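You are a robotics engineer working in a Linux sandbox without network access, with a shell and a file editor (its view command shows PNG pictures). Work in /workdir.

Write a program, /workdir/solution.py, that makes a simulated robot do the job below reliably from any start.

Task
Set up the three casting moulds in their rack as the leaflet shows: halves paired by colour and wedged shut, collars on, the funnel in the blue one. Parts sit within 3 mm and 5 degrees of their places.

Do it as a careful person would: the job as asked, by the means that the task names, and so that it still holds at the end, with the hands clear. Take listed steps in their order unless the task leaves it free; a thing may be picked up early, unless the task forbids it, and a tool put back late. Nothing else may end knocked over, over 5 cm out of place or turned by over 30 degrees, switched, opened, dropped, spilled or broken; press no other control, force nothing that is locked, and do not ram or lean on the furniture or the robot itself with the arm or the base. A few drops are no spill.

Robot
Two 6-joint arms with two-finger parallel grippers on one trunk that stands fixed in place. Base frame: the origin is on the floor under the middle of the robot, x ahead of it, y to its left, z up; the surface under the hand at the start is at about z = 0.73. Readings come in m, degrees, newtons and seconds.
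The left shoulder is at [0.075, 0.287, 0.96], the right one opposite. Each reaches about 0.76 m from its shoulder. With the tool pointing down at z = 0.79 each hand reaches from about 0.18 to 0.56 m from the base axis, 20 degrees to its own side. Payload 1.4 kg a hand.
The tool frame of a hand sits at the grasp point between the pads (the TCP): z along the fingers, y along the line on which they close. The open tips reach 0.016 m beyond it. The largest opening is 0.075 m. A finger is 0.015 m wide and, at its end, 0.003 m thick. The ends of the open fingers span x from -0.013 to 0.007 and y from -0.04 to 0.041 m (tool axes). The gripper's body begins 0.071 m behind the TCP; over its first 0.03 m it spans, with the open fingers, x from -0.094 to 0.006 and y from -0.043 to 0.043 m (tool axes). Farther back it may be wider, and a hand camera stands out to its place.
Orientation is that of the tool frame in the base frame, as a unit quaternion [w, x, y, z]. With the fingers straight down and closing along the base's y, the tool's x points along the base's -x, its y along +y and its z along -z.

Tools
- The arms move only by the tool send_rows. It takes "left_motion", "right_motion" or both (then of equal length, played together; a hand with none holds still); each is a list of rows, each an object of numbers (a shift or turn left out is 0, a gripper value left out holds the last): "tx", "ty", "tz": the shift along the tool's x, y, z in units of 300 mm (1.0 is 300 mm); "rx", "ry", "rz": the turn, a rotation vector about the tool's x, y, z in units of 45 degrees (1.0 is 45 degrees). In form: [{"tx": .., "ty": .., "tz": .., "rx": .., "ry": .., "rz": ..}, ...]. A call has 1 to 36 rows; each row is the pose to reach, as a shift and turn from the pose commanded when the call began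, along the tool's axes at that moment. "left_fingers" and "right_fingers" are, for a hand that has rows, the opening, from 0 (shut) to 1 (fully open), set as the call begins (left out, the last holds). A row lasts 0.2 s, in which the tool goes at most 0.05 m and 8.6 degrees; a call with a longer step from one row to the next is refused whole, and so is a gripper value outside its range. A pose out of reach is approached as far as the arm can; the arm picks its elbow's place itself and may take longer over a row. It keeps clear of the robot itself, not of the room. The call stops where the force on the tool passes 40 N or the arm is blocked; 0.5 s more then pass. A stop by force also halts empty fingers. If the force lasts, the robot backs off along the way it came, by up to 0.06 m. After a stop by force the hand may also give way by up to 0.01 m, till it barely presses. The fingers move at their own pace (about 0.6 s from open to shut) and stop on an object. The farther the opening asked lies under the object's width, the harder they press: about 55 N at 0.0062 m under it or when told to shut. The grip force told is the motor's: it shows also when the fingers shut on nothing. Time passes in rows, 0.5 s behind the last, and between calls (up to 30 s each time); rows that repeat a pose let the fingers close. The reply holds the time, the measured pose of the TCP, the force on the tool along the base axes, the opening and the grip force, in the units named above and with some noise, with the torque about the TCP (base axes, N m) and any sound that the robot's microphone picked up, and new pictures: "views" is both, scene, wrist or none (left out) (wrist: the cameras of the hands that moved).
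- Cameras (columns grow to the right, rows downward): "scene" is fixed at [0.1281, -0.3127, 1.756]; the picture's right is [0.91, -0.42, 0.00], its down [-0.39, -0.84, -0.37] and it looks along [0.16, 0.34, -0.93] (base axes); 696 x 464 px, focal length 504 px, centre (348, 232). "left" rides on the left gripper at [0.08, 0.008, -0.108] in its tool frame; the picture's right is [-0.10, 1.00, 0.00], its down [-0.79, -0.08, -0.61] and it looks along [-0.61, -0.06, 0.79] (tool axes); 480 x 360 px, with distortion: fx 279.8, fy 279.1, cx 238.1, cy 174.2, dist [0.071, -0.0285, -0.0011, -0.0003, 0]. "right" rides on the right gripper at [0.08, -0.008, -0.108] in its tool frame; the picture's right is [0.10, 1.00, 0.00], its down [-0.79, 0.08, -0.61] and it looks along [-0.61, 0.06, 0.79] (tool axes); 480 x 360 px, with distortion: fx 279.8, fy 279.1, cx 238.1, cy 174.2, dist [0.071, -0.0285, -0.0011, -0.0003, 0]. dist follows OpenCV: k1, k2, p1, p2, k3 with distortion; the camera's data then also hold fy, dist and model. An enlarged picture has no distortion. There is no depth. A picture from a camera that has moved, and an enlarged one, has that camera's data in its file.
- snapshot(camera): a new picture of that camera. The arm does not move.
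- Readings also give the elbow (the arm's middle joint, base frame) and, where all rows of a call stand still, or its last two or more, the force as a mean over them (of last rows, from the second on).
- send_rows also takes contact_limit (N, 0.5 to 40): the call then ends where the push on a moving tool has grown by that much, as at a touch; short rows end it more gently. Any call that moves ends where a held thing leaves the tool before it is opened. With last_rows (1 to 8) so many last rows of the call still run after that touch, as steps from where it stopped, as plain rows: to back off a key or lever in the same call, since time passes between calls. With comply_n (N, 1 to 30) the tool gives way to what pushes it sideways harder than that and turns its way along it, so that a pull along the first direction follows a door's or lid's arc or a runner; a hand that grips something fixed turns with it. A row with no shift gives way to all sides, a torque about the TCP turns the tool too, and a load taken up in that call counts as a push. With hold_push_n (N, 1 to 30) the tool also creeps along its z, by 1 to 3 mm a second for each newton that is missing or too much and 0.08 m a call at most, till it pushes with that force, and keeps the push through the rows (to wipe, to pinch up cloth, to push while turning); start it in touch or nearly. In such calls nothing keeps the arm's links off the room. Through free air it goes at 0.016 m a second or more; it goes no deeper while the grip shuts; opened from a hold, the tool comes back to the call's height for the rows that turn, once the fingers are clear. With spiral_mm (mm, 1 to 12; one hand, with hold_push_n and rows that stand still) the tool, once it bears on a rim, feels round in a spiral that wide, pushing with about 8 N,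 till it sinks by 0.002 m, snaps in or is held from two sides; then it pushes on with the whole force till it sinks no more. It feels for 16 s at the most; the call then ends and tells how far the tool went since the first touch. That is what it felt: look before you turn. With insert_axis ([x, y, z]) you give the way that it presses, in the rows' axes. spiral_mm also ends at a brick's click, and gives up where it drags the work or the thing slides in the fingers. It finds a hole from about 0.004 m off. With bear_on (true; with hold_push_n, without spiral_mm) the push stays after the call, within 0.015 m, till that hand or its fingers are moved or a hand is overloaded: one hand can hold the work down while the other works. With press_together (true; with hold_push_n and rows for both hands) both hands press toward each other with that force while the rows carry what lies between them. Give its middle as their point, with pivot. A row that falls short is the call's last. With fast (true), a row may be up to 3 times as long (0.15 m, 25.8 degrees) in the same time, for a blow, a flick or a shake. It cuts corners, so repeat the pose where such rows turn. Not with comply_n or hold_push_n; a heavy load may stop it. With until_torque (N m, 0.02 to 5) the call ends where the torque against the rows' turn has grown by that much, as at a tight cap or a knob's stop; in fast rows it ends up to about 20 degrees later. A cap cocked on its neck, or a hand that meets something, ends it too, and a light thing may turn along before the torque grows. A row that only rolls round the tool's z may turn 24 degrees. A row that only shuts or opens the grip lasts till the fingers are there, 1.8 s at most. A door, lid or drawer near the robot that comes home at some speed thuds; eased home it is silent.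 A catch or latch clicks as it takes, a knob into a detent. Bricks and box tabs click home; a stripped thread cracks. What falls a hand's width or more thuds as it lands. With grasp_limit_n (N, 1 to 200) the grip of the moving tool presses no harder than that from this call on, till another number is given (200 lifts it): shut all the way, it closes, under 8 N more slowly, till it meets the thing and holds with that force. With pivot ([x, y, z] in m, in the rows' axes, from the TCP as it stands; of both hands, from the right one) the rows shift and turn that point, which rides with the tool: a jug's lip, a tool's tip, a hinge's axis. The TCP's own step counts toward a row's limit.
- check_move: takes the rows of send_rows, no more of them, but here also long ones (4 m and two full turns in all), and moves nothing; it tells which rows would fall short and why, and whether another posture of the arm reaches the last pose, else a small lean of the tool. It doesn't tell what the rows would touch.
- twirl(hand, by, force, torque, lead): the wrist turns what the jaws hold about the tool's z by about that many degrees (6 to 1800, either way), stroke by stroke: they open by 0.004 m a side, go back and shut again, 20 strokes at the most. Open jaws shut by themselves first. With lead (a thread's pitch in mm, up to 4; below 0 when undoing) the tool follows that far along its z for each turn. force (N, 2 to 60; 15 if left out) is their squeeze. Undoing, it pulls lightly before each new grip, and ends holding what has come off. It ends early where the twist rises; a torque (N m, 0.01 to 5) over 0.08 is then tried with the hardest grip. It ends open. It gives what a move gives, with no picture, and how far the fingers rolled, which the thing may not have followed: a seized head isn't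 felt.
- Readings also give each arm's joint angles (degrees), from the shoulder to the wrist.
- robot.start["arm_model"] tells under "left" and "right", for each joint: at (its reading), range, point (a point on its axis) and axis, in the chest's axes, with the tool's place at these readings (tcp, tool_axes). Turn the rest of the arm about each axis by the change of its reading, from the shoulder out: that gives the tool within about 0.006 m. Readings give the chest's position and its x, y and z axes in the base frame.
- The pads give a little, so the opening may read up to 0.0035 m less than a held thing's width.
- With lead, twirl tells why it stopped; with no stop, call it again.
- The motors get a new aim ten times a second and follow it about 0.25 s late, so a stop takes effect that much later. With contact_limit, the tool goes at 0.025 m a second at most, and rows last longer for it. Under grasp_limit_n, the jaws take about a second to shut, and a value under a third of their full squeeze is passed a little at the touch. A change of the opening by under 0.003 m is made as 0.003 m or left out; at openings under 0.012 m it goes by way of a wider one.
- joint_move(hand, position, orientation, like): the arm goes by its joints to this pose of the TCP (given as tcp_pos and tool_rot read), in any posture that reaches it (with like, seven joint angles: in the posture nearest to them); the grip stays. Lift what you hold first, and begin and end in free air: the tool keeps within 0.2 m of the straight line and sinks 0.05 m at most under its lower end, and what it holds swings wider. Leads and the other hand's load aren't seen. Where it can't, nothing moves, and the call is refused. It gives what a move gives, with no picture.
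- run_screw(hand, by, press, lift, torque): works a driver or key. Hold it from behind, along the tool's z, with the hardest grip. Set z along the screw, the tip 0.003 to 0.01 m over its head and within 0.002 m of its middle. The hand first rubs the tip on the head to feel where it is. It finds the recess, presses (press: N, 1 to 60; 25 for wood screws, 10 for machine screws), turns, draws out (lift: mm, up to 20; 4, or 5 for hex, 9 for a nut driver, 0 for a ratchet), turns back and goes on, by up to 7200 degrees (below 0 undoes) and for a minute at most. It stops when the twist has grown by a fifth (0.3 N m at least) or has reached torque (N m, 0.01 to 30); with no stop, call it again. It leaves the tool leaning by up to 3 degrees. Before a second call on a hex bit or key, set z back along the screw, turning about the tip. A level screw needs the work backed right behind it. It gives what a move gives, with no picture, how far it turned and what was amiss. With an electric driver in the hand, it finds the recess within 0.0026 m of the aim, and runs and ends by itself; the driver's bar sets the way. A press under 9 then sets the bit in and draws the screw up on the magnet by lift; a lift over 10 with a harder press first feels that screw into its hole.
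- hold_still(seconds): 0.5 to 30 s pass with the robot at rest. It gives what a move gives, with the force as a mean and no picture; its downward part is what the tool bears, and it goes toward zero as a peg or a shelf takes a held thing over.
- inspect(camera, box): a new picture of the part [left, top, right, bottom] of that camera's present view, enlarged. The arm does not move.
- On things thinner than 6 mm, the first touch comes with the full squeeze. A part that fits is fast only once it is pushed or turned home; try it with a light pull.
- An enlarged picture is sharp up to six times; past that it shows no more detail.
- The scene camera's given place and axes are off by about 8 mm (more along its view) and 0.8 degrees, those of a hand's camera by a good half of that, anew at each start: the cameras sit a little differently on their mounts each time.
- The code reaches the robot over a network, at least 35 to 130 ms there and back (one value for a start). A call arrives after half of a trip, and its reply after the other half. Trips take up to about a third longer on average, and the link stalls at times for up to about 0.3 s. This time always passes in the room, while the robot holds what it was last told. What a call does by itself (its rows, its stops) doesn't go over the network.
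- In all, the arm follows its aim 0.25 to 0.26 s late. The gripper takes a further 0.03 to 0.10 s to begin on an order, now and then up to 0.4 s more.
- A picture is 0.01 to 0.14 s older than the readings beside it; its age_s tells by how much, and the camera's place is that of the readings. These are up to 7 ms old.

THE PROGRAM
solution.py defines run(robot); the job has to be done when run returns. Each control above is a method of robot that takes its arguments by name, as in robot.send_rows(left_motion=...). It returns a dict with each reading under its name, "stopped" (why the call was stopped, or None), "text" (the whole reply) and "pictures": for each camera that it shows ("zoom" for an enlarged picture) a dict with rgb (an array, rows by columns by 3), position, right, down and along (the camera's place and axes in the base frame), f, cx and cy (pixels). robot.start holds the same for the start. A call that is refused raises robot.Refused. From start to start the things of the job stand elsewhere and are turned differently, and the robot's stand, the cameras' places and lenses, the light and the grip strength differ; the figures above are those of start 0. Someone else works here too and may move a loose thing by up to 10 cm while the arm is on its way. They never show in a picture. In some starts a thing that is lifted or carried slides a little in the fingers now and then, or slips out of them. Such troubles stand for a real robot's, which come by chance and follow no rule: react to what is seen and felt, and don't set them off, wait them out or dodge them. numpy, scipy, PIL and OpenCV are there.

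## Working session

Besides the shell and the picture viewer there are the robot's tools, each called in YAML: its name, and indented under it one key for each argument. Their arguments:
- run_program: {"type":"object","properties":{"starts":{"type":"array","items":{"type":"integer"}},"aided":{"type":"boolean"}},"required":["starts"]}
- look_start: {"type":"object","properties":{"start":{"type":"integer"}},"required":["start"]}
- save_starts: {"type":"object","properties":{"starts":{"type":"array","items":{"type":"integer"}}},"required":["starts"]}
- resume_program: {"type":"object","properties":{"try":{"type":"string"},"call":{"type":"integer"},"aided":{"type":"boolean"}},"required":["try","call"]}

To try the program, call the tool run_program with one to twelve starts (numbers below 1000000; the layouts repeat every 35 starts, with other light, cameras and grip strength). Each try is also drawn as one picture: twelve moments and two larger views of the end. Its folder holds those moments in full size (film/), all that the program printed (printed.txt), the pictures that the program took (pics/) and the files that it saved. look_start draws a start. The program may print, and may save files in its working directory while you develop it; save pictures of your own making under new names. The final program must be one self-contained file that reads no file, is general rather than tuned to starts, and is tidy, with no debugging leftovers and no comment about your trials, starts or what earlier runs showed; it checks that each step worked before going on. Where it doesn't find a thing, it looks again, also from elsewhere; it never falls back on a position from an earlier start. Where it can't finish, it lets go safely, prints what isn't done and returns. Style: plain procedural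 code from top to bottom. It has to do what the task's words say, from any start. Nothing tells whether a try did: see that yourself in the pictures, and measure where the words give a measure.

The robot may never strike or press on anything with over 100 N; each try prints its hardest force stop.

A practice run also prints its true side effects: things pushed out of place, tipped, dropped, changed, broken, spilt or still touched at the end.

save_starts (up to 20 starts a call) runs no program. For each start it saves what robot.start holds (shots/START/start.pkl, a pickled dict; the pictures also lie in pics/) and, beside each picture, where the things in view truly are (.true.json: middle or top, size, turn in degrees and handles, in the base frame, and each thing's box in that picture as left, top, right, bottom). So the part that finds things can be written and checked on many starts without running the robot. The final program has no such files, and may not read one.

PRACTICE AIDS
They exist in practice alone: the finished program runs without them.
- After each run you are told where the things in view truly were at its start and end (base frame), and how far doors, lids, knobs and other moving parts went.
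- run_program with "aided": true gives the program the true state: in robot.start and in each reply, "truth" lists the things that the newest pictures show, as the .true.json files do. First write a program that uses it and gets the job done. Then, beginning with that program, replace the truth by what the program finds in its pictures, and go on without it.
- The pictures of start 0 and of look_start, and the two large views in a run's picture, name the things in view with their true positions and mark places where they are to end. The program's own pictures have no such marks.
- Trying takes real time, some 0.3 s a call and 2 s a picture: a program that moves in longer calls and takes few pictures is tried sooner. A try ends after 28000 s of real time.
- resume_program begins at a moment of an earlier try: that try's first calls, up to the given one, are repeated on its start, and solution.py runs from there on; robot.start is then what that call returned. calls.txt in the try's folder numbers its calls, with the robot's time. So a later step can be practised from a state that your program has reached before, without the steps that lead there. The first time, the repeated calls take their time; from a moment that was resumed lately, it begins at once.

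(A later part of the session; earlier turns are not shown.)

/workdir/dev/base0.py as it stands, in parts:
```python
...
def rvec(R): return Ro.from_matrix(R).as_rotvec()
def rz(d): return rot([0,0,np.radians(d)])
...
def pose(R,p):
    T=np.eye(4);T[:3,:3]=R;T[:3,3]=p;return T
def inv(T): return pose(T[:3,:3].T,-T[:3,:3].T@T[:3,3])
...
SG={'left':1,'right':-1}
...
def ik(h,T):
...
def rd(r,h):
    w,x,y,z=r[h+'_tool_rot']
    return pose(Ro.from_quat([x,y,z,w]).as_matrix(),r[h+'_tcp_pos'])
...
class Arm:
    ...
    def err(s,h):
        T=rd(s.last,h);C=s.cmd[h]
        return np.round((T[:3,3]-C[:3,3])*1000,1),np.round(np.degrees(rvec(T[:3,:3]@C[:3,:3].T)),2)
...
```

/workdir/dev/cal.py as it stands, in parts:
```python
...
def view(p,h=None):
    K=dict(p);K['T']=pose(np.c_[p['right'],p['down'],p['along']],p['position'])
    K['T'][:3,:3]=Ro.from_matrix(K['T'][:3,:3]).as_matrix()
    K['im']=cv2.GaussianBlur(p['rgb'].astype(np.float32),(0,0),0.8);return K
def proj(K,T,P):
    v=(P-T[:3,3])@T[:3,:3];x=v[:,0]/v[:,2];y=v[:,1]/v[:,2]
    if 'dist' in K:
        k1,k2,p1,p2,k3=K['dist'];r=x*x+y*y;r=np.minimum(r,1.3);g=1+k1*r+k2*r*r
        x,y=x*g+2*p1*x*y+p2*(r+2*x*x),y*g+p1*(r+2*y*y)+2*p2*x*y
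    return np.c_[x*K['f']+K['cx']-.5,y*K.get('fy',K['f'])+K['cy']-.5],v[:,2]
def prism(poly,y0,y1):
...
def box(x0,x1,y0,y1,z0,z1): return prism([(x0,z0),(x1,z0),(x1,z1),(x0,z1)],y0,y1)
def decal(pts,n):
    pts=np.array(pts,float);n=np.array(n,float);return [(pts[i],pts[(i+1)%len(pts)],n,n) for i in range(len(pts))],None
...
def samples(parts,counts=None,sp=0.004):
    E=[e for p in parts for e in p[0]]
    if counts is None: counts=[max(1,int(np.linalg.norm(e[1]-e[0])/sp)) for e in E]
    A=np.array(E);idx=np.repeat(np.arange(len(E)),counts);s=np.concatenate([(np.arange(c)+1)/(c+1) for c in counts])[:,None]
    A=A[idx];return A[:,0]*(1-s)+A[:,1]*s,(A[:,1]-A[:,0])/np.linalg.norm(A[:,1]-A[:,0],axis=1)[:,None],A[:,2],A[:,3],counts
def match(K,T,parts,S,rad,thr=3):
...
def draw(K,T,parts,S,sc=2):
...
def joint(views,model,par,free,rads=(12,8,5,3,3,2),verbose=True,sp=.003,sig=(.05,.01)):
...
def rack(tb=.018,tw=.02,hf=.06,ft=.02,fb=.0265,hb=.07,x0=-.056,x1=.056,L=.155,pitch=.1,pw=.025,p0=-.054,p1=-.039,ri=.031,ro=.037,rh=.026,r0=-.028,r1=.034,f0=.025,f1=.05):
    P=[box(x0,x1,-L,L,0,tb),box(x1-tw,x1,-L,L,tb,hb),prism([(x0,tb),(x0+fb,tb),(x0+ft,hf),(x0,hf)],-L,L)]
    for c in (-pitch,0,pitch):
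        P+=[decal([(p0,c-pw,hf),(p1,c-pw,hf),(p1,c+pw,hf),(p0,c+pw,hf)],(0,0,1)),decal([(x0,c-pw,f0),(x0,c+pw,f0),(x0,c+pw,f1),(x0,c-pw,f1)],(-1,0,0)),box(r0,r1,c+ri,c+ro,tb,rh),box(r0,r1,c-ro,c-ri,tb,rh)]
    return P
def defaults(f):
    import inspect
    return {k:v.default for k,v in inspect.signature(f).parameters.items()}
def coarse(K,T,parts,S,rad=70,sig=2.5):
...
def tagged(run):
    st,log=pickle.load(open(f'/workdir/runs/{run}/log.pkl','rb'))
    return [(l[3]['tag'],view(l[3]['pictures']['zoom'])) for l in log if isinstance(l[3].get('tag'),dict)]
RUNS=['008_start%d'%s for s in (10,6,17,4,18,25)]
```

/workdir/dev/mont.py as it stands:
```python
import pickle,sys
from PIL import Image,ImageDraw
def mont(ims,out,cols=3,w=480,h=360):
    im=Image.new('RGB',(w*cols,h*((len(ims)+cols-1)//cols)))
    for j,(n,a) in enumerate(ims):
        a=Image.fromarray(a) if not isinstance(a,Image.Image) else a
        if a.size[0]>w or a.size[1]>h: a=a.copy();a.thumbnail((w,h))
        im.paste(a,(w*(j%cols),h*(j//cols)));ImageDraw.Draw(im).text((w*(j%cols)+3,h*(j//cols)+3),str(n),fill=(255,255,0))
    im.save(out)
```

run_program:
  starts: [10,6,4,18]
  aided: true

```text
start 10: the program ran to its end; ended at 125 s after 45 calls; force stops 0; side effects: none; picture: runs/009_start10/film.png
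truly, at the start (base frame, m): blue-striped mould half middle [0.562, 0.422, 0.759], turned -73.0 degrees; blue-striped mould half middle [0.335, -0.245, 0.784], turned 155.0 degrees; wooden wedge middle [0.206, 0.155, 0.777], turned -90.0 degrees; pouring collar middle [0.267, 0.466, 0.755], turned 118.0 degrees; green-striped mould half middle [0.255, 0.238, 0.784], turned -139.0 degrees; green-striped mould half middle [0.324, -0.123, 0.784], turned -151.0 degrees; wooden wedge middle [0.206, 0.08, 0.777], turned -90.0 degrees; pouring collar middle [0.255, 0.3, 0.755], turned -90.0 degrees; yellow-striped mould half middle [0.465, 0.191, 0.784], turned 70.0 degrees; yellow-striped mould half middle [0.454, -0.182, 0.784], turned -158.0 degrees; wooden wedge middle [0.206, 0.005, 0.777], turned -90.0 degrees; pouring collar middle [0.237, -0.137, 0.755], turned 167.0 degrees; slip funnel middle [0.339, -0.32, 0.772], turned 77.0 degrees; casting rack middle [0.369, 0.08, 0.777], turned -90.0 degrees; casting mould board middle [0.325, 0.08, 0.748], turned -90.0 degrees; casting mould leaflet middle [0.604, 0.081, 0.863], turned -90.0 degrees
truly, at the end (base frame, m): blue-striped mould half middle [0.562, 0.422, 0.759], turned -73.0 degrees; blue-striped mould half middle [0.335, -0.245, 0.784], turned 155.0 degrees; wooden wedge middle [0.206, 0.155, 0.777], turned -90.0 degrees; pouring collar middle [0.267, 0.466, 0.755], turned 118.0 degrees; green-striped mould half middle [0.255, 0.238, 0.784], turned -139.0 degrees; green-striped mould half middle [0.324, -0.123, 0.784], turned -151.0 degrees; wooden wedge middle [0.206, 0.08, 0.777], turned -90.0 degrees; yellow-striped mould half middle [0.465, 0.191, 0.784], turned 70.0 degrees; yellow-striped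 mould half middle [0.454, -0.182, 0.784], turned -158.0 degrees; wooden wedge middle [0.206, 0.005, 0.777], turned -90.0 degrees; pouring collar middle [0.237, -0.137, 0.755], turned 167.0 degrees; slip funnel middle [0.339, -0.32, 0.772], turned 77.0 degrees

start 6: the program ran to its end; ended at 128 s after 45 calls; force stops 0; side effects: none; picture: runs/009_start6/film.png
truly, at the start (base frame, m): blue-striped mould half middle [0.444, 0.388, 0.784], turned 177.0 degrees; blue-striped mould half middle [0.371, -0.314, 0.784], turned -87.0 degrees; wooden wedge middle [0.206, 0.105, 0.777], turned -90.0 degrees; pouring collar middle [0.338, 0.335, 0.755], turned -19.0 degrees; green-striped mould half middle [0.253, 0.398, 0.784], turned -33.0 degrees; green-striped mould half middle [0.362, -0.214, 0.784], turned 78.0 degrees; wooden wedge middle [0.232, 0.039, 0.777], turned -113.0 degrees; pouring collar middle [0.28, 0.259, 0.755], turned -62.0 degrees; yellow-striped mould half middle [0.368, 0.266, 0.784], turned -139.0 degrees; yellow-striped mould half middle [0.471, -0.005, 0.784], turned 105.0 degrees; wooden wedge middle [0.231, -0.127, 0.746], turned -1.0 degrees; pouring collar middle [0.3, -0.25, 0.755], turned -79.0 degrees; slip funnel middle [0.25, -0.335, 0.773], turned -90.0 degrees; casting rack middle [0.369, 0.03, 0.777], turned -90.0 degrees; casting mould board middle [0.325, 0.03, 0.748], turned -90.0 degrees; casting mould leaflet middle [0.651, 0.101, 0.863], turned -79.0 degrees
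truly, at the end (base frame, m): blue-striped mould half middle [0.444, 0.388, 0.784], turned 177.0 degrees; blue-striped mould half middle [0.371, -0.314, 0.784], turned -87.0 degrees; wooden wedge middle [0.206, 0.105, 0.777], turned -90.0 degrees; pouring collar middle [0.338, 0.335, 0.755], turned -19.0 degrees; green-striped mould half middle [0.253, 0.398, 0.784], turned -33.0 degrees; green-striped mould half middle [0.362, -0.214, 0.784], turned 78.0 degrees; wooden wedge middle [0.232, 0.039, 0.777], turned -113.0 degrees; pouring collar middle [0.28, 0.259, 0.755], turned -62.0 degrees; yellow-striped mould half middle [0.368, 0.266, 0.784], turned -139.0 degrees; yellow-striped mould half middle [0.471, -0.005, 0.784], turned 105.0 degrees; wooden wedge middle [0.231, -0.127, 0.746], turned -1.0 degrees; pouring collar middle [0.3, -0.25, 0.755], turned -79.0 degrees; slip funnel middle [0.25, -0.335, 0.773], turned -90.0 degrees

start 4: the program ran to its end; ended at 99 s after 34 calls; force stops 0; side effects: none; picture: runs/009_start4/film.png
truly, at the start (base frame, m): blue-striped mould half middle [0.498, 0.536, 0.784], turned 83.0 degrees; blue-striped mould half middle [0.367, 0.12, 0.784], turned -53.0 degrees; wooden wedge middle [0.306, 0.355, 0.777], turned -90.0 degrees; pouring collar middle [0.394, 0.662, 0.755], turned -92.0 degrees; green-striped mould half middle [0.355, 0.448, 0.784], turned 154.0 degrees; green-striped mould half middle [0.438, 0.056, 0.784], turned -87.0 degrees; wooden wedge middle [0.306, 0.28, 0.777], turned -90.0 degrees; pouring collar middle [0.401, 0.583, 0.755], turned -167.0 degrees; yellow-striped mould half middle [0.484, 0.658, 0.784], turned 147.0 degrees; yellow-striped mould half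 middle [0.57, 0.102, 0.784], turned 65.0 degrees; wooden wedge middle [0.306, 0.205, 0.777], turned -90.0 degrees; pouring collar middle [0.355, 0.04, 0.755], turned -90.0 degrees; slip funnel middle [0.408, -0.101, 0.76], turned -127.0 degrees; casting mould board middle [0.425, 0.28, 0.748], turned -90.0 degrees; casting rack middle [0.469, 0.28, 0.777], turned -90.0 degrees
truly, at the end (base frame, m): blue-striped mould half middle [0.498, 0.536, 0.784], turned 83.0 degrees; blue-striped mould half middle [0.367, 0.12, 0.784], turned -53.0 degrees; wooden wedge middle [0.306, 0.355, 0.777], turned -90.0 degrees; pouring collar middle [0.394, 0.662, 0.755], turned -92.0 degrees; green-striped mould half middle [0.355, 0.448, 0.784], turned 154.0 degrees; green-striped mould half middle [0.438, 0.056, 0.784], turned -87.0 degrees; wooden wedge middle [0.306, 0.28, 0.777], turned -90.0 degrees; pouring collar middle [0.401, 0.583, 0.755], turned -167.0 degrees; yellow-striped mould half middle [0.484, 0.658, 0.784], turned 147.0 degrees; yellow-striped mould half middle [0.57, 0.102, 0.784], turned 65.0 degrees; wooden wedge middle [0.306, 0.205, 0.777], turned -90.0 degrees; pouring collar middle [0.355, 0.04, 0.755], turned -90.0 degrees; slip funnel middle [0.408, -0.101, 0.76], turned -127.0 degrees

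start 18: the program ran to its end; ended at 120 s after 45 calls; force stops 0; side effects: none; picture: runs/009_start18/film.png
truly, at the start (base frame, m): blue-striped mould half middle [0.463, 0.034, 0.784], turned 33.0 degrees; blue-striped mould half middle [0.275, -0.342, 0.784], turned 60.0 degrees; wooden wedge middle [0.522, 0.08, 0.746], turned 35.0 degrees; pouring collar middle [0.751, 0.274, 0.755], turned -32.0 degrees; green-striped mould half middle [0.798, 0.174, 0.784], turned -74.0 degrees; green-striped mould half middle [0.421, -0.427, 0.745], turned -150.0 degrees; wooden wedge middle [0.414, 0.052, 0.777], turned -135.0 degrees; pouring collar middle [0.634, 0.157, 0.755], turned -21.0 degrees; yellow-striped mould half middle [0.712, 0.07, 0.784], turned 86.0 degrees; yellow-striped mould half middle [0.546, -0.18, 0.784], turned 43.0 degrees; wooden wedge middle [0.361, -0.001, 0.777], turned -135.0 degrees; pouring collar middle [0.327, -0.12, 0.755], turned -116.0 degrees; slip funnel middle [0.245, -0.262, 0.772], turned 159.0 degrees; casting rack middle [0.53, -0.063, 0.777], turned -135.0 degrees; casting mould board middle [0.499, -0.032, 0.748], turned -135.0 degrees
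truly, at the end (base frame, m): blue-striped mould half middle [0.463, 0.034, 0.784], turned 33.0 degrees; blue-striped mould half middle [0.275, -0.342, 0.784], turned 60.0 degrees; wooden wedge middle [0.522, 0.08, 0.746], turned 35.0 degrees; pouring collar middle [0.751, 0.274, 0.755], turned -32.0 degrees; green-striped mould half middle [0.798, 0.174, 0.784], turned -74.0 degrees; green-striped mould half middle [0.421, -0.427, 0.745], turned -150.0 degrees; wooden wedge middle [0.414, 0.052, 0.777], turned -135.0 degrees; pouring collar middle [0.634, 0.157, 0.755], turned -21.0 degrees; yellow-striped mould half middle [0.712, 0.07, 0.784], turned 86.0 degrees; yellow-striped mould half middle [0.546, -0.18, 0.784], turned 43.0 degrees; wooden wedge middle [0.361, -0.001, 0.777], turned -135.0 degrees; pouring collar middle [0.327, -0.12, 0.755], turned -116.0 degrees; slip funnel middle [0.245, -0.262, 0.772], turned 159.0 degrees
```

```bash
cd /workdir; grep -h PROB runs/009*/printed.txt; cat > tmp/g4.py <<'E'
exec(open('dev/cal.py').read())
views=[];par0=dict(defaults(rack),pitch=.102,pw=.026,ri=.031,ro=.039,rh=.026,hf=.061);parts=rack(**par0);S=samples(parts)
for run in ['009_start10','009_start6','009_start4','009_start18','008_start17']:
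    for t,K in tagged(run):
        if t['name']=='casting rack':
            B=pose(rz(t['yaw']+90),[*t['centre'][:2],.742]);views.append((K,coarse(K,inv(B)@K['T'],parts,S)))
par=par0
par,Ts=joint(views,rack,par,[],rads=(10,6),sp=.004,sig=(.014,.008))
views=[(K,T) for (K,_),T in zip(views,Ts)]
par,Ts=joint(views,rack,par,[f for f in par if f not in('L',)],rads=(8,6,4,3,3,2,2),sp=.004,sig=(.014,.008))
pickle.dump((par,Ts),open('tmp/rack.pkl','wb'))
parts=rack(**par);S=samples(parts,sp=.005)
ims=[(i,draw(K,T,parts,S,1)) for i,((K,_),T) in enumerate(zip(views,Ts))]
mont([ims[i] for i in (1,4,8,10)],'tmp/a.png',2,696,464)
E
rm tmp/a.png; python3 tmp/g4.py
```

```text
{} n 9341 med 0.8041965279237873
{'tb': 18.26, 'tw': 21.55, 'hf': 60.75, 'ft': 20.71, 'fb': 28.48, 'hb': 67.96, 'x0': -56.81, 'x1': 57.54, 'pitch': 101.54, 'pw': 25.32, 'p0': -54.76, 'p1': -40.59, 'ri': 30.46, 'ro': 38.52, 'rh': 25.8, 'r0': -27.26, 'r1': 35.23, 'f0': 29.33, 'f1': 50.23} n 8161 med 0.21901150212625542
```

View /workdir/tmp/a.png

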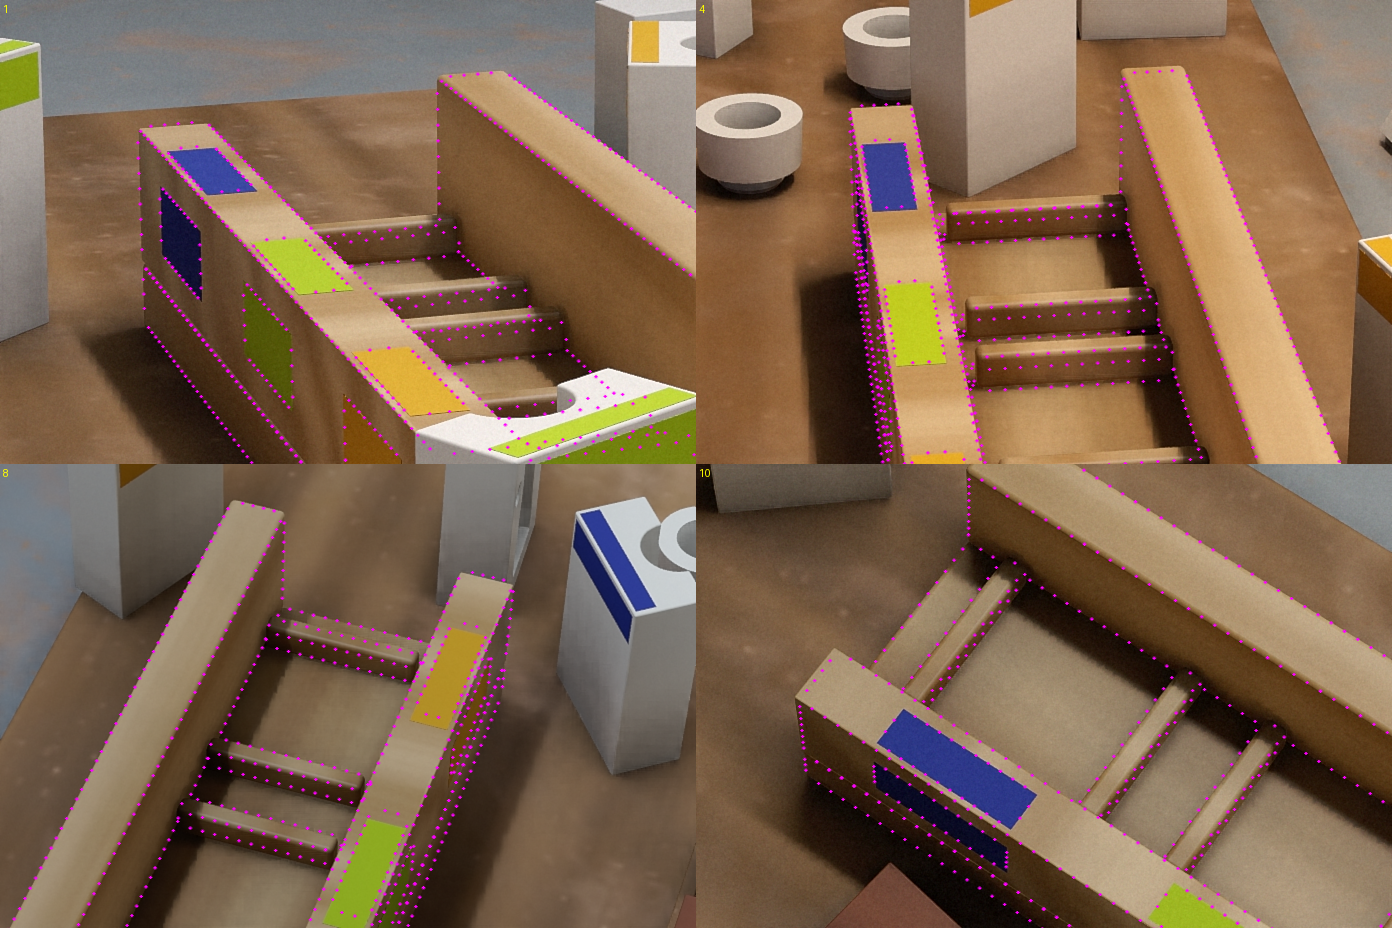

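```bash
cd /workdir; sed -i 's/pitch=.102,pw=.026,ri=.031,ro=.039,rh=.026,hf=.061/pitch=.1,pw=.025,ri=.031,ro=.037,rh=.030,hf=.060,f0=.028,r0=-.024,r1=.036/; s/not in(.L.,)/not in("x0","x1","hb","L")/' tmp/g4.py; python3 tmp/g4.py;  sed -i 's/"hb","L")/"pitch")/' tmp/g4.py; python3 tmp/g4.py
```

```text
{} n 9406 med 0.6504265324169528
{'tb': 19.07, 'tw': 20.99, 'hf': 62.94, 'ft': 20.35, 'fb': 26.76, 'pitch': 100.19, 'pw': 25.12, 'p0': -53.98, 'p1': -40.07, 'ri': 30.73, 'ro': 37.33, 'rh': 31.32, 'r0': -25.97, 'r1': 33.95, 'f0': 30.44, 'f1': 52.08} n 8514 med 0.21140971667909927
{} n 9406 med 0.6504265324169528
{'tb': 18.01, 'tw': 21.11, 'hf': 59.71, 'ft': 20.46, 'fb': 25.72, 'hb': 67.74, 'L': 154.76, 'pw': 25.0, 'p0': -53.94, 'p1': -39.99, 'ri': 30.51, 'ro': 37.43, 'rh': 30.25, 'r0': -25.24, 'r1': 33.7, 'f0': 28.8, 'f1': 49.38} n 8725 med 0.20547689183527673
```

View /workdir/tmp/a.png

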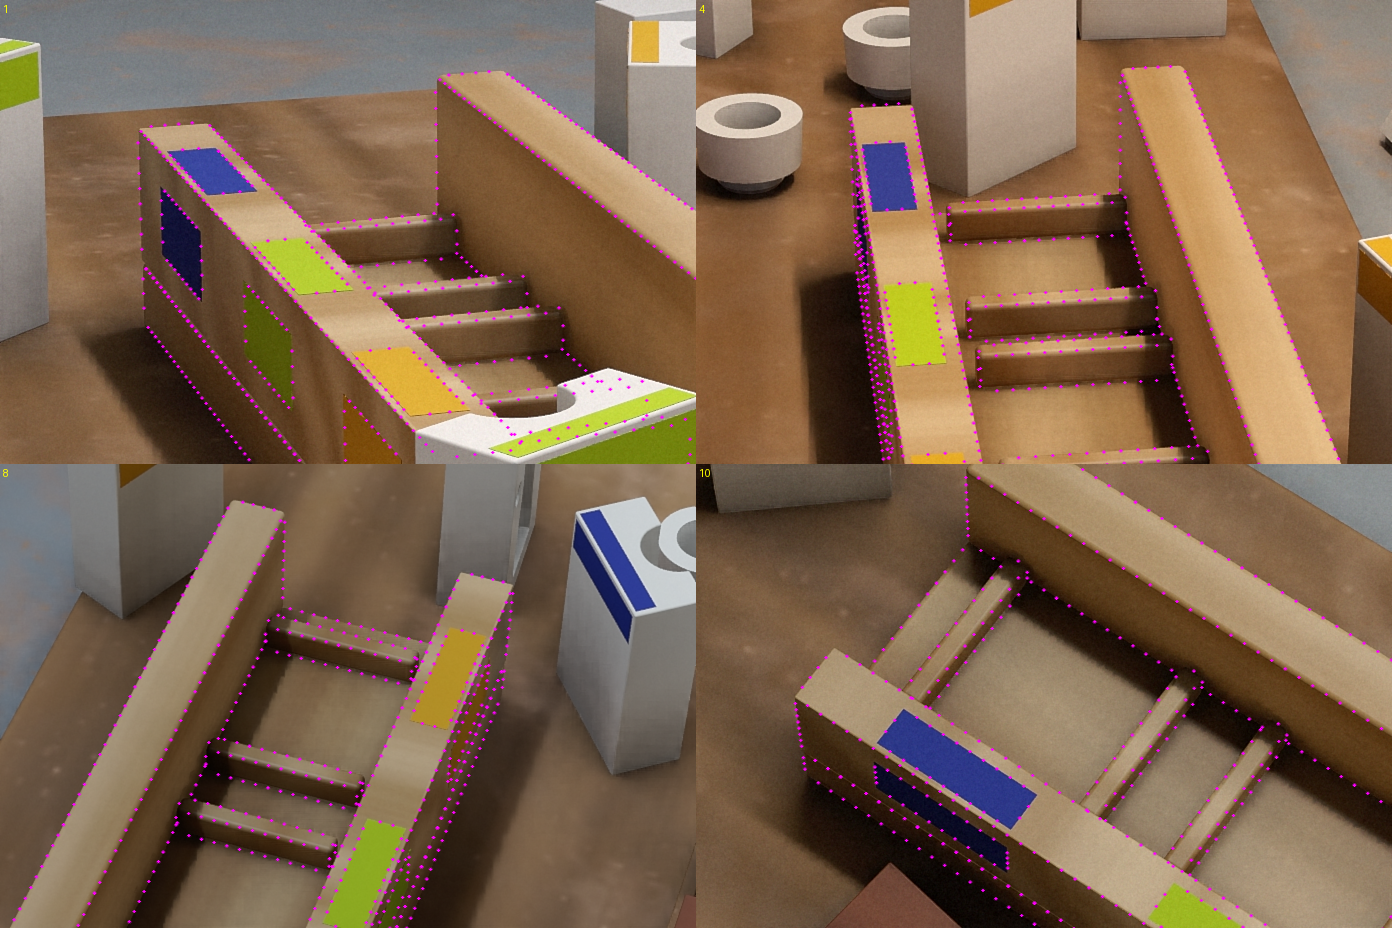

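```bash
cd /workdir; cat >> dev/cal.py <<'E'
def arc(c,r,z,a0,a1,n1,n2,n=16):
    # n1,n2: (radial, axial) normals
    E=[];a=np.radians(np.linspace(a0,a1,n+1));P=lambda t:np.array([c[0]+r*np.cos(t),c[1]+r*np.sin(t),z])
    for u,v in zip(a,a[1:]):
        m=(u+v)/2;N=lambda q:np.array([q[0]*np.cos(m),q[0]*np.sin(m),q[1]])/np.hypot(*q);k=1/np.cos((v-u)/2);mid=np.array([c[0],c[1],z])
        E.append((mid+(P(u)-mid)*k,mid+(P(v)-mid)*k,N(n1),N(n2)))
    return E,None
def half(t=.028,w=.029,h=.085,r=.014,sw=.0275,s0=.001,s1=.0085,b0=.069,b1=.083,xc=0.):
    # back face at x=0, cavity toward +x
    E,pl=box(0,t,-w,w,0,h);out=[]
    for e in E:
        if abs(e[0][0]-t)<1e-9 and abs(e[1][0]-t)<1e-9 and e[0][2]>h-1e-9 and e[1][2]>h-1e-9:
            out+=[(np.array([t,-w,h]),np.array([t,-r,h]),e[2],e[3]),(np.array([t,r,h]),np.array([t,w,h]),e[2],e[3])]
        else: out.append(e)
    return [(out,pl),arc((t+xc,0),r,h,95,265,(0,1),(-1,.1)),decal([(s0,-sw,h),(s1,-sw,h),(s1,sw,h),(s0,sw,h)],(0,0,1)),decal([(0,-sw,b0),(0,sw,b0),(0,sw,b1),(0,-sw,b1)],(-1,0,0))]
def wedge(t1=.018,t0=.007,w=.02,h=.07,xo=0.):
    # flat face at x=0 facing +x
    return [prism([(-t0+xo,0),(xo,0),(0,h),(-t1,h)],-w,w)]
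def collar(R=.0195,h=.026,ri=.012,z1=.009,rb=.012):
    return [arc((0,0),R,h,0,360,(0,1),(1,0),36),arc((0,0),ri,h,0,360,(0,1),(-1,.2),24),arc((0,0),R,z1,0,360,(0,-1),(1,0),36),arc((0,0),rb,0,0,360,(0,-1),(1,0),24)]
def funnel(R=.028,h=.06,ri=.025,z1=.048,rf=.015,f1=.021,f0=.018,rb=.0065):
    return [arc((0,0),R,h,0,360,(0,1),(1,0),36),arc((0,0),ri,h,0,360,(0,1),(-1,0),36),arc((0,0),R,z1,0,360,(1,-.7),(1,0),36),arc((0,0),rf,f1,0,360,(0,1),(1,0),24),arc((0,0),rf,f0,0,360,(0,-1),(1,0),24),arc((0,0),rb,0,0,360,(0,-1),(1,0),12)]
E
cat > tmp/g5.py <<'E'
exec(open('dev/cal.py').read())
ims=[]
for key,model,fixed in (('half',half,['w','xc']),('collar',collar,['R']),('funnel',funnel,['R']),('wedge',wedge,['w'])):
  views=[];par=defaults(model);parts=model();S=samples(parts,sp=.002)
  for run in RUNS:
    for t,K in tagged(run):
        if key in t['name'] and t['tilt']==0:
            B=pose(rz(t['yaw']+90),[*t['centre'][:2],t['foot_top_z'][0]])
            if key=='half': B=B@pose(rz(180),[.0155,0,0])
            if key=='wedge': B=B@pose(rz(0),[.009,0,0])
            views.append((K,coarse(K,inv(B)@K['T'],parts,S,110)))
  par,Ts=joint(views,model,par,[],rads=(12,8),sp=.002,sig=(.005,.005),verbose=False)
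  views=[(K,T) for (K,_),T in zip(views,Ts)]
  par,Ts=joint(views,model,par,[f for f in par if f not in fixed],rads=(12,8,6,4,3,3,2,2),sp=.002,sig=(.005,.003))
  parts=model(**par);S=samples(parts,sp=.003)
  for (K,_),T in list(zip(views,Ts))[:: 3 if key=='wedge' else 1][:4]: ims.append((key,draw(K,T,parts,S,1)[:,116:580]))
mont(ims,'tmp/a.png',4,400,400)
E
rm tmp/a.png; python3 tmp/g5.py
```

```text
{'t': 27.93, 'h': 84.73, 'r': 12.83, 'sw': 27.16, 's0': 1.08, 's1': 9.07, 'b0': 68.5, 'b1': 82.53} n 4413 med 0.15030873767731856
{'h': 25.34, 'ri': 11.85, 'z1': 8.11, 'rb': 11.47} n 276 med 0.2011267651089914
{'h': 60.18, 'ri': 24.85, 'z1': 48.27, 'rf': 15.95, 'f1': 23.15, 'f0': 20.08, 'rb': 6.08} n 958 med 0.08328592562555433
{'t1': 18.32, 't0': 7.65, 'h': 70.05, 'xo': 0.4} n 669 med 0.07639356376107932
```

View /workdir/tmp/a.png

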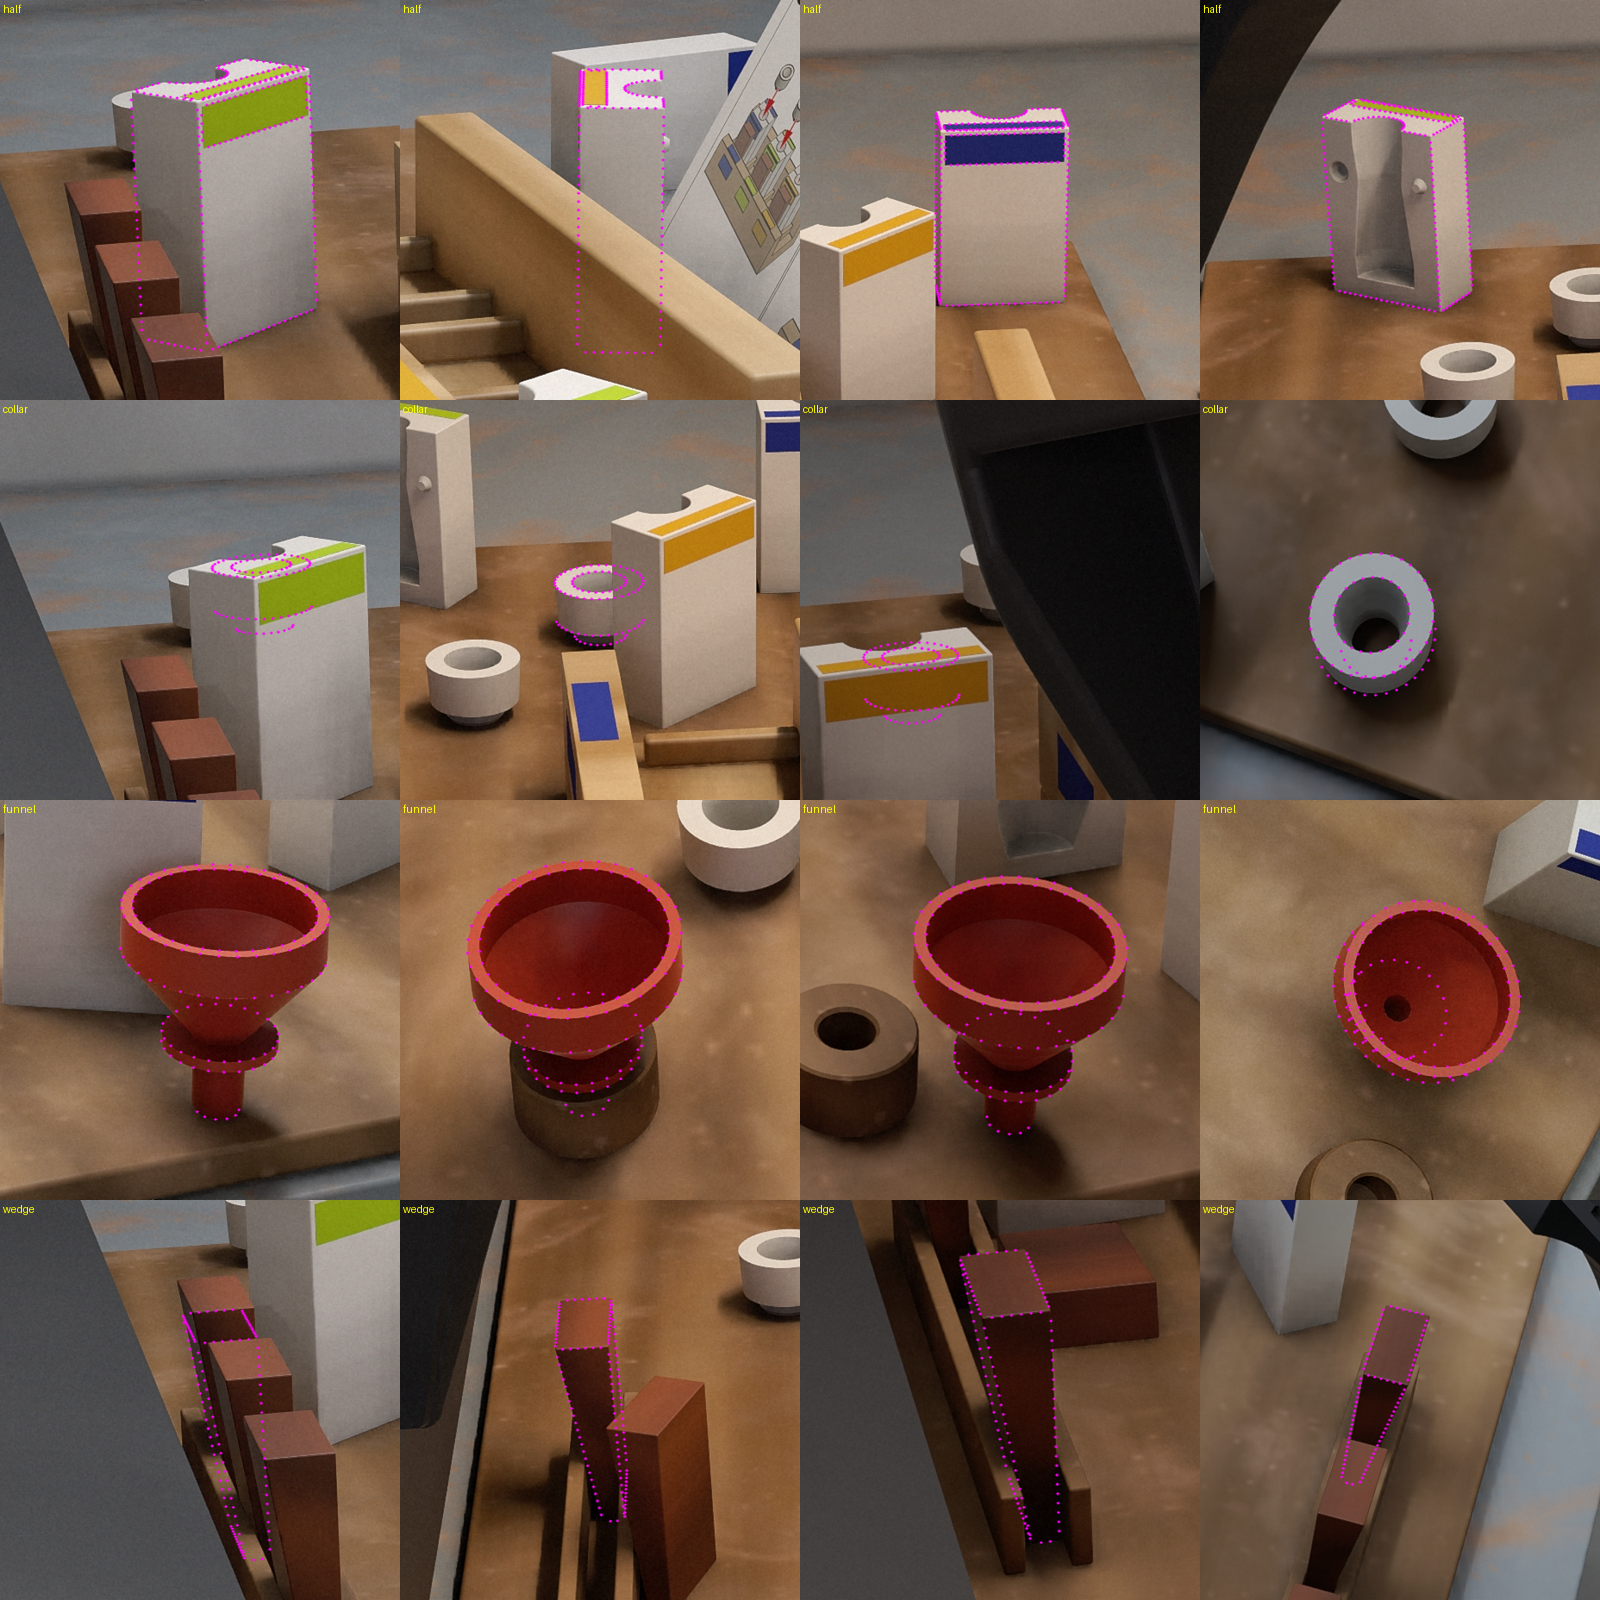

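```bash
cd /workdir; cat >> dev/cal.py <<'E'
RK=dict(tb=.020,tw=.0215,hf=.062,ft=.0205,fb=.0265,hb=.07,pitch=.1,pw=.025,p0=-.054,p1=-.040,ri=.0305,ro=.0375,rh=.032,r0=-.025,r1=.034,f0=.031,f1=.052)
def holder(a0=-.171,a1=-.166,c0=-.153,c1=-.148,hh=.024,hl=.11,bx0=-.209,bx1=.121,**k):
    return [box(a0,a1,-hl,hl,0,hh),box(c0,c1,-hl,hl,0,hh),box(bx0,bx1,-.42,.42,-.012,0)]+[prism([(-.161,0),(-.154,0),(-.154,.07),(-.172,.07)],c-.02,c+.02) for c in (-.075,0,.075)]
def static(a0=-.171,a1=-.166,c0=-.153,c1=-.148,hh=.024,hl=.11,bx0=-.209,bx1=.121,tb=.020,tw=.0215,hf=.062,ft=.0205,fb=.0265,hb=.07,pitch=.1,pw=.025,p0=-.054,p1=-.040,ri=.0305,ro=.0375,rh=.032,r0=-.025,r1=.034,f0=.031,f1=.052):
    k=dict(locals());return holder(**k)+rack(**{f:k[f] for f in RK})
def rackT(run):
    st,log=pickle.load(open(f'/workdir/runs/{run}/log.pkl','rb'))
    t=[t for t in st['truth'] if t['name']=='casting rack'][0]
    return pose(rz(t['yaw']+90),[*t['centre'][:2],.742])
E
cat > tmp/g6.py <<'E'
exec(open('dev/cal.py').read())
views=[];parts=static();S=samples(parts)
for run in ['009_start10','009_start6','009_start4','009_start18']:
    for t,K in tagged(run):
        if t['name']=='holder': views.append((K,coarse(K,inv(rackT(run))@K['T'],parts,S)))
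par=defaults(static)
par,Ts=joint(views,static,par,[],rads=(10,6),sp=.004,sig=(.014,.008))
views=[(K,T) for (K,_),T in zip(views,Ts)]
par,Ts=joint(views,static,par,['a0','a1','c0','c1','hh','hl','bx0'],rads=(12,8,6,4,3,3,2,2),sp=.004,sig=(.014,.008))
parts=static(**par);S=samples(parts,sp=.005)
mont([(i,draw(K,T,parts,S,1)) for i,((K,_),T) in enumerate(zip(views,Ts))][1:3],'tmp/a.png',2,696,464)
E
rm tmp/a.png; python3 tmp/g6.py
```

```text
{} n 2664 med 0.4452276874100909
{'a0': -171.04, 'a1': -165.39, 'c0': -152.66, 'c1': -147.46, 'hh': 24.24, 'hl': 109.5, 'bx0': -208.04} n 2396 med 0.17473740808607874
```

View /workdir/tmp/a.png

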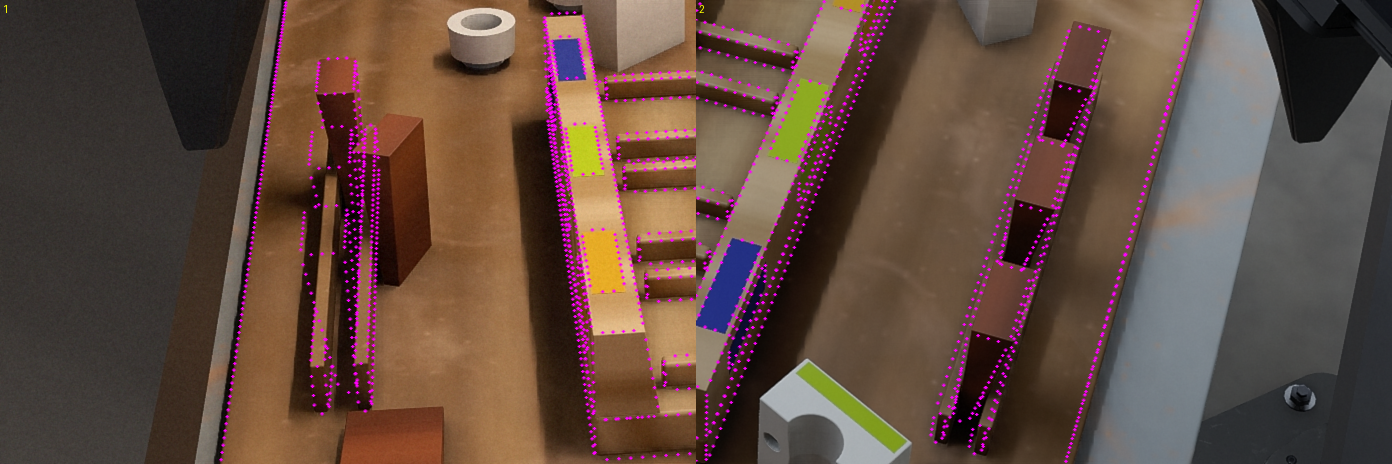

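```bash
cd /workdir; cat > tmp/g7.py <<'E'
exec(open('dev/cal.py').read())
parts=static(a1=-.1655,c0=-.1528,c1=-.1475)[:3]+rack(**RK);S=samples(parts)
data={};ims=[]
for run in ['009_start10','009_start6','009_start4','009_start18']:
    st,log=pickle.load(open(f'runs/{run}/log.pkl','rb'));B=rackT(run)
    for n,k,cmd,r in log:
        for h in SG:
            if n=='send_rows' and h in r.get('pictures',{}):
                K=view(r['pictures'][h]);K['im'][205:]=0
                T=coarse(K,inv(B)@K['T'],parts,S,40,1.5)
                _,(T,)=joint([(K,T)],lambda:parts,{},[],rads=(8,6,6,4,4,3,3,2,2,2),verbose=False,sp=.004)
                i,m,nn=match(K,T,parts,S,2);res=((m-proj(K,T,S[0][i])[0])*nn).sum(1)
                C=B@T;E=inv(K['T'])@C
                data.setdefault((run,h),[]).append(dict(q=ik(h,rd(r,h)),qc=ik(h,cmd[h]),Tr=rd(r,h),Cr=K['T'],C=C,n=len(i),med=np.median(abs(res))))
                ims.append((f'{len(i)} {np.median(abs(res)):.2f}',draw(K,T,parts,S,1)))
pickle.dump(data,open('tmp/err.pkl','wb'))
mont(ims[:12],'tmp/a.png',4,400,300)
for k in list(data)[:2]:
    print(k)
    for d in data[k]:
        Tt=d['C']@inv(d['Cr'])@d['Tr']
        print(d['n'],'%.2f'%d['med'],np.round(d['q']),np.round((Tt[:3,3]-d['Tr'][:3,3])*1000,1),np.round(np.degrees(rvec(Tt[:3,:3]@d['Tr'][:3,:3].T)),1),np.round(ik(k[1],Tt)-d['q'],1) if ik(k[1],Tt) is not None else '')
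E
rm tmp/a.png; python3 tmp/g7.py
```

```text
('009_start10', 'left')
1130 0.31 [ 25. -15. 104.  81.  90.  25.] [ 3.3 -2.6 -3.2] [ 1.3 -1.2 -2.1] [ 1.7  0.4  0.4 -1.3  1.6 -0.7]
610 0.52 [ 29.  26.  82.  76.  75. -77.] [10.8 -4.   2.5] [ 1.7  0.8 -2.5] [ 0.3  4.4 -7.   4.6  1.2 -2.1]
737 0.54 [40. 31. 80. 70. 90. 84.] [ 5.9 -3.6 -3.5] [ 0.8  0.6 -2.2] [ 0.   3.1 -4.1  2.   0.3 -2.2]
623 0.35 [ -4.   2. 116.  65.  56.  76.] [-3.4 -0.9  0.4] [ 0.8 -2.1 -2.3] [ 0.5 -1.   0.4 -0.4  0.7 -2.1]
781 0.51 [ 49.  -5. 116.  54. 100. -56.] [-4.  -4.1  4. ] [ 2.8 -2.1 -1. ] [ 3.2  0.7 -0.7  1.2  3.8  1.4]
623 0.39 [ 40.  23.  96.  62.  97. -28.] [-1.5 -3.2 -4.7] [ 1.2 -2.  -2.4] [ 1.8 -0.5  2.1 -2.5  2.2 -0.6]
1020 0.54 [  20.   23.   87.   77.   71. -107.] [-2.1 -1.8 -4.5] [ 1.5 -2.6 -2.5] [ 1.5 -1.8  3.4 -3.2  2.4 -0.8]
624 0.56 [ 31.  12. 109.  49.  75.  97.] [ 7.5 -4.  -2.5] [ 1.3  0.5 -1.8] [ 0.1  3.4 -4.1  2.4  0.5 -1.8]
894 0.29 [ 28. -26. 128.  55.  87. -31.] [ 0.3 -4.2 -6.9] [ 1.8 -2.5 -1.5] [ 3.4 -0.9  2.5 -3.   3.3  0.6]
545 0.53 [ 25.  30.  81.  79.  79. -61.] [ 1.1 -6.8 -1.9] [ 0.5 -1.2 -2.5] [ 1.5  0.1  0.1 -0.9  1.1 -0.8]
959 0.25 [ 63.  19.  89.  76. 114.  91.] [ 5.1 -5.2 -6.7] [ 0.8 -1.7 -2.1] [ 0.6  1.2  0.1 -2.   2.  -1.5]
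970 0.31 [ 59.   1. 107.  69. 112.  87.] [ 3.3 -5.4 -3.6] [ 0.9 -1.6 -2.2] [ 1.   1.1 -0.1 -1.6  1.8 -1.5]
899 0.30 [47. 11. 88. 77. 97. 21.] [ 4.  -4.4 -1.9] [ 1.  -0.3 -2.3] [ 0.7  1.6 -1.5  0.1  0.8 -1.7]
983 0.31 [ 54.  17.  85.  77. 103.  99.] [ 4.5 -3.5 -2.8] [ 0.5 -1.1 -2.3] [ 0.3  0.9 -0.6 -1.   1.2 -2.1]
538 0.42 [ 30.  35.  79.  82.  86. -83.] [ -1.3 -10.   -1.3] [ 1.5 -2.8 -3.3] [ 2.9 -1.   1.9 -2.5  2.8  0.3]
1070 0.31 [ 27.  13. 105.  55.  81.  18.] [ 1.4 -3.2 -4.5] [ 1.2 -0.9 -2.3] [ 1.3  0.9 -0.4 -0.6  1.3 -1.3]
1002 0.30 [ 50.   5. 106.  62. 104.  43.] [ 2.7 -3.5 -3.1] [ 0.9 -1.  -2.2] [ 0.9  0.9 -0.2 -1.   1.2 -1.5]
('009_start10', 'right')
1044 0.25 [ 26. -16. 105.  80.  90.  25.] [ 4.2 -2.  -3.4] [-0.9 -1.   0.8] [ 0.1  0.   0.7 -1.3  1.1 -0.9]
966 0.26 [33. 26. 94. 51. 70. 51.] [ 0.9 -2.9 -0.6] [-1.6 -1.   0.5] [ 0.3 -0.1 -0.4  0.7  1.8 -0.5]
514 0.28 [30. 29. 82. 70. 70. 90.] [-2.4  0.9  0.7] [-1.6 -0.9  1. ] [ 1.  -0.1 -0.7  0.8  1.9 -0. ]
599 0.23 [26. 30. 80. 74. 66. 98.] [-2.8  1.3  0.7] [-1.5 -0.9  1.1] [ 0.9 -0.2 -0.6  0.6  1.7 -0. ]
967 0.30 [ 45.  17.  97.  54.  82. -69.] [1.8 0.8 3.7] [-1.2 -1.8  0.2] [ 0.9 -0.1 -0.4  0.1  2.2  0.2]
1304 0.29 [ 54. -10. 118.  49.  98.  21.] [ 2.6 -1.5  3.3] [-1.4 -1.   0. ] [ 0.4  0.5 -1.3  1.3  1.6 -0.3]
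722 0.38 [37. 51. 51. 80. 64. 82.] [-2.6 -0.  -1.2] [-1.3 -1.4  1.2] [ 0.7 -0.2 -0.2  0.3  1.9 -0.4]
844 0.32 [55. 46. 53. 73. 93. 35.] [ 2.6 -1.2 -0.3] [-1.5 -1.1  0.4] [ 0.3  1.1 -2.   1.5  1.7 -0.3]
451 0.31 [33. 27. 96. 50. 71. 85.] [-2.1 -0.5 -0.8] [-1.5 -0.9  1. ] [ 0.7 -0.1 -0.3  0.7  1.7 -0.5]
973 0.29 [ 48.  22.  93.  50.  78. -73.] [1.  0.3 2. ] [-0.9 -2.1  0.1] [ 0.8 -0.5  0.5 -0.7  2.3  0.1]
894 0.50 [ 39.   8. 106.  47.  73.  97.] [6.4 0.8 5.4] [-1.7  2.6  0.6] [-0.8  3.6 -6.3  6.1 -0.6 -1.3]
826 0.23 [ 68.  15.  88.  70. 110. 102.] [ 1.5 -1.3  1.3] [-1.1 -0.5  0.6] [ 0.1  0.5 -1.1  1.1  0.8 -0.6]
797 0.67 [ 58.  21.  84.  54.  90. -67.] [ 6.7 -0.1  4.3] [-0.1  0.7 -0.1] [-1.   1.3 -3.   2.2 -0.8 -0.7]
1022 0.21 [ 49.   8. 104.  50.  89.  42.] [ 1.6 -1.  -1.2] [-1.4 -1.2  0.6] [ 0.6  0.4 -0.4  0.3  1.8 -0.6]
991 0.25 [61. 24. 91. 43. 98. 62.] [ 1.5 -2.  -0.2] [-1.5 -0.9  0.2] [ 0.3  0.5 -1.   1.3  1.4 -0.5]
1039 0.37 [44. 28. 81. 62. 82. -5.] [ 1.5 -0.   1.3] [-1.5 -1.7  0.6] [ 0.8  0.1 -0.6  0.4  2.3 -0.1]
965 0.25 [ 47.  29.  77.  64.  80. -49.] [ 2.1 -0.1  1.7] [-1.  -2.   0.3] [ 0.7 -0.3  0.3 -0.5  2.2  0. ]
```

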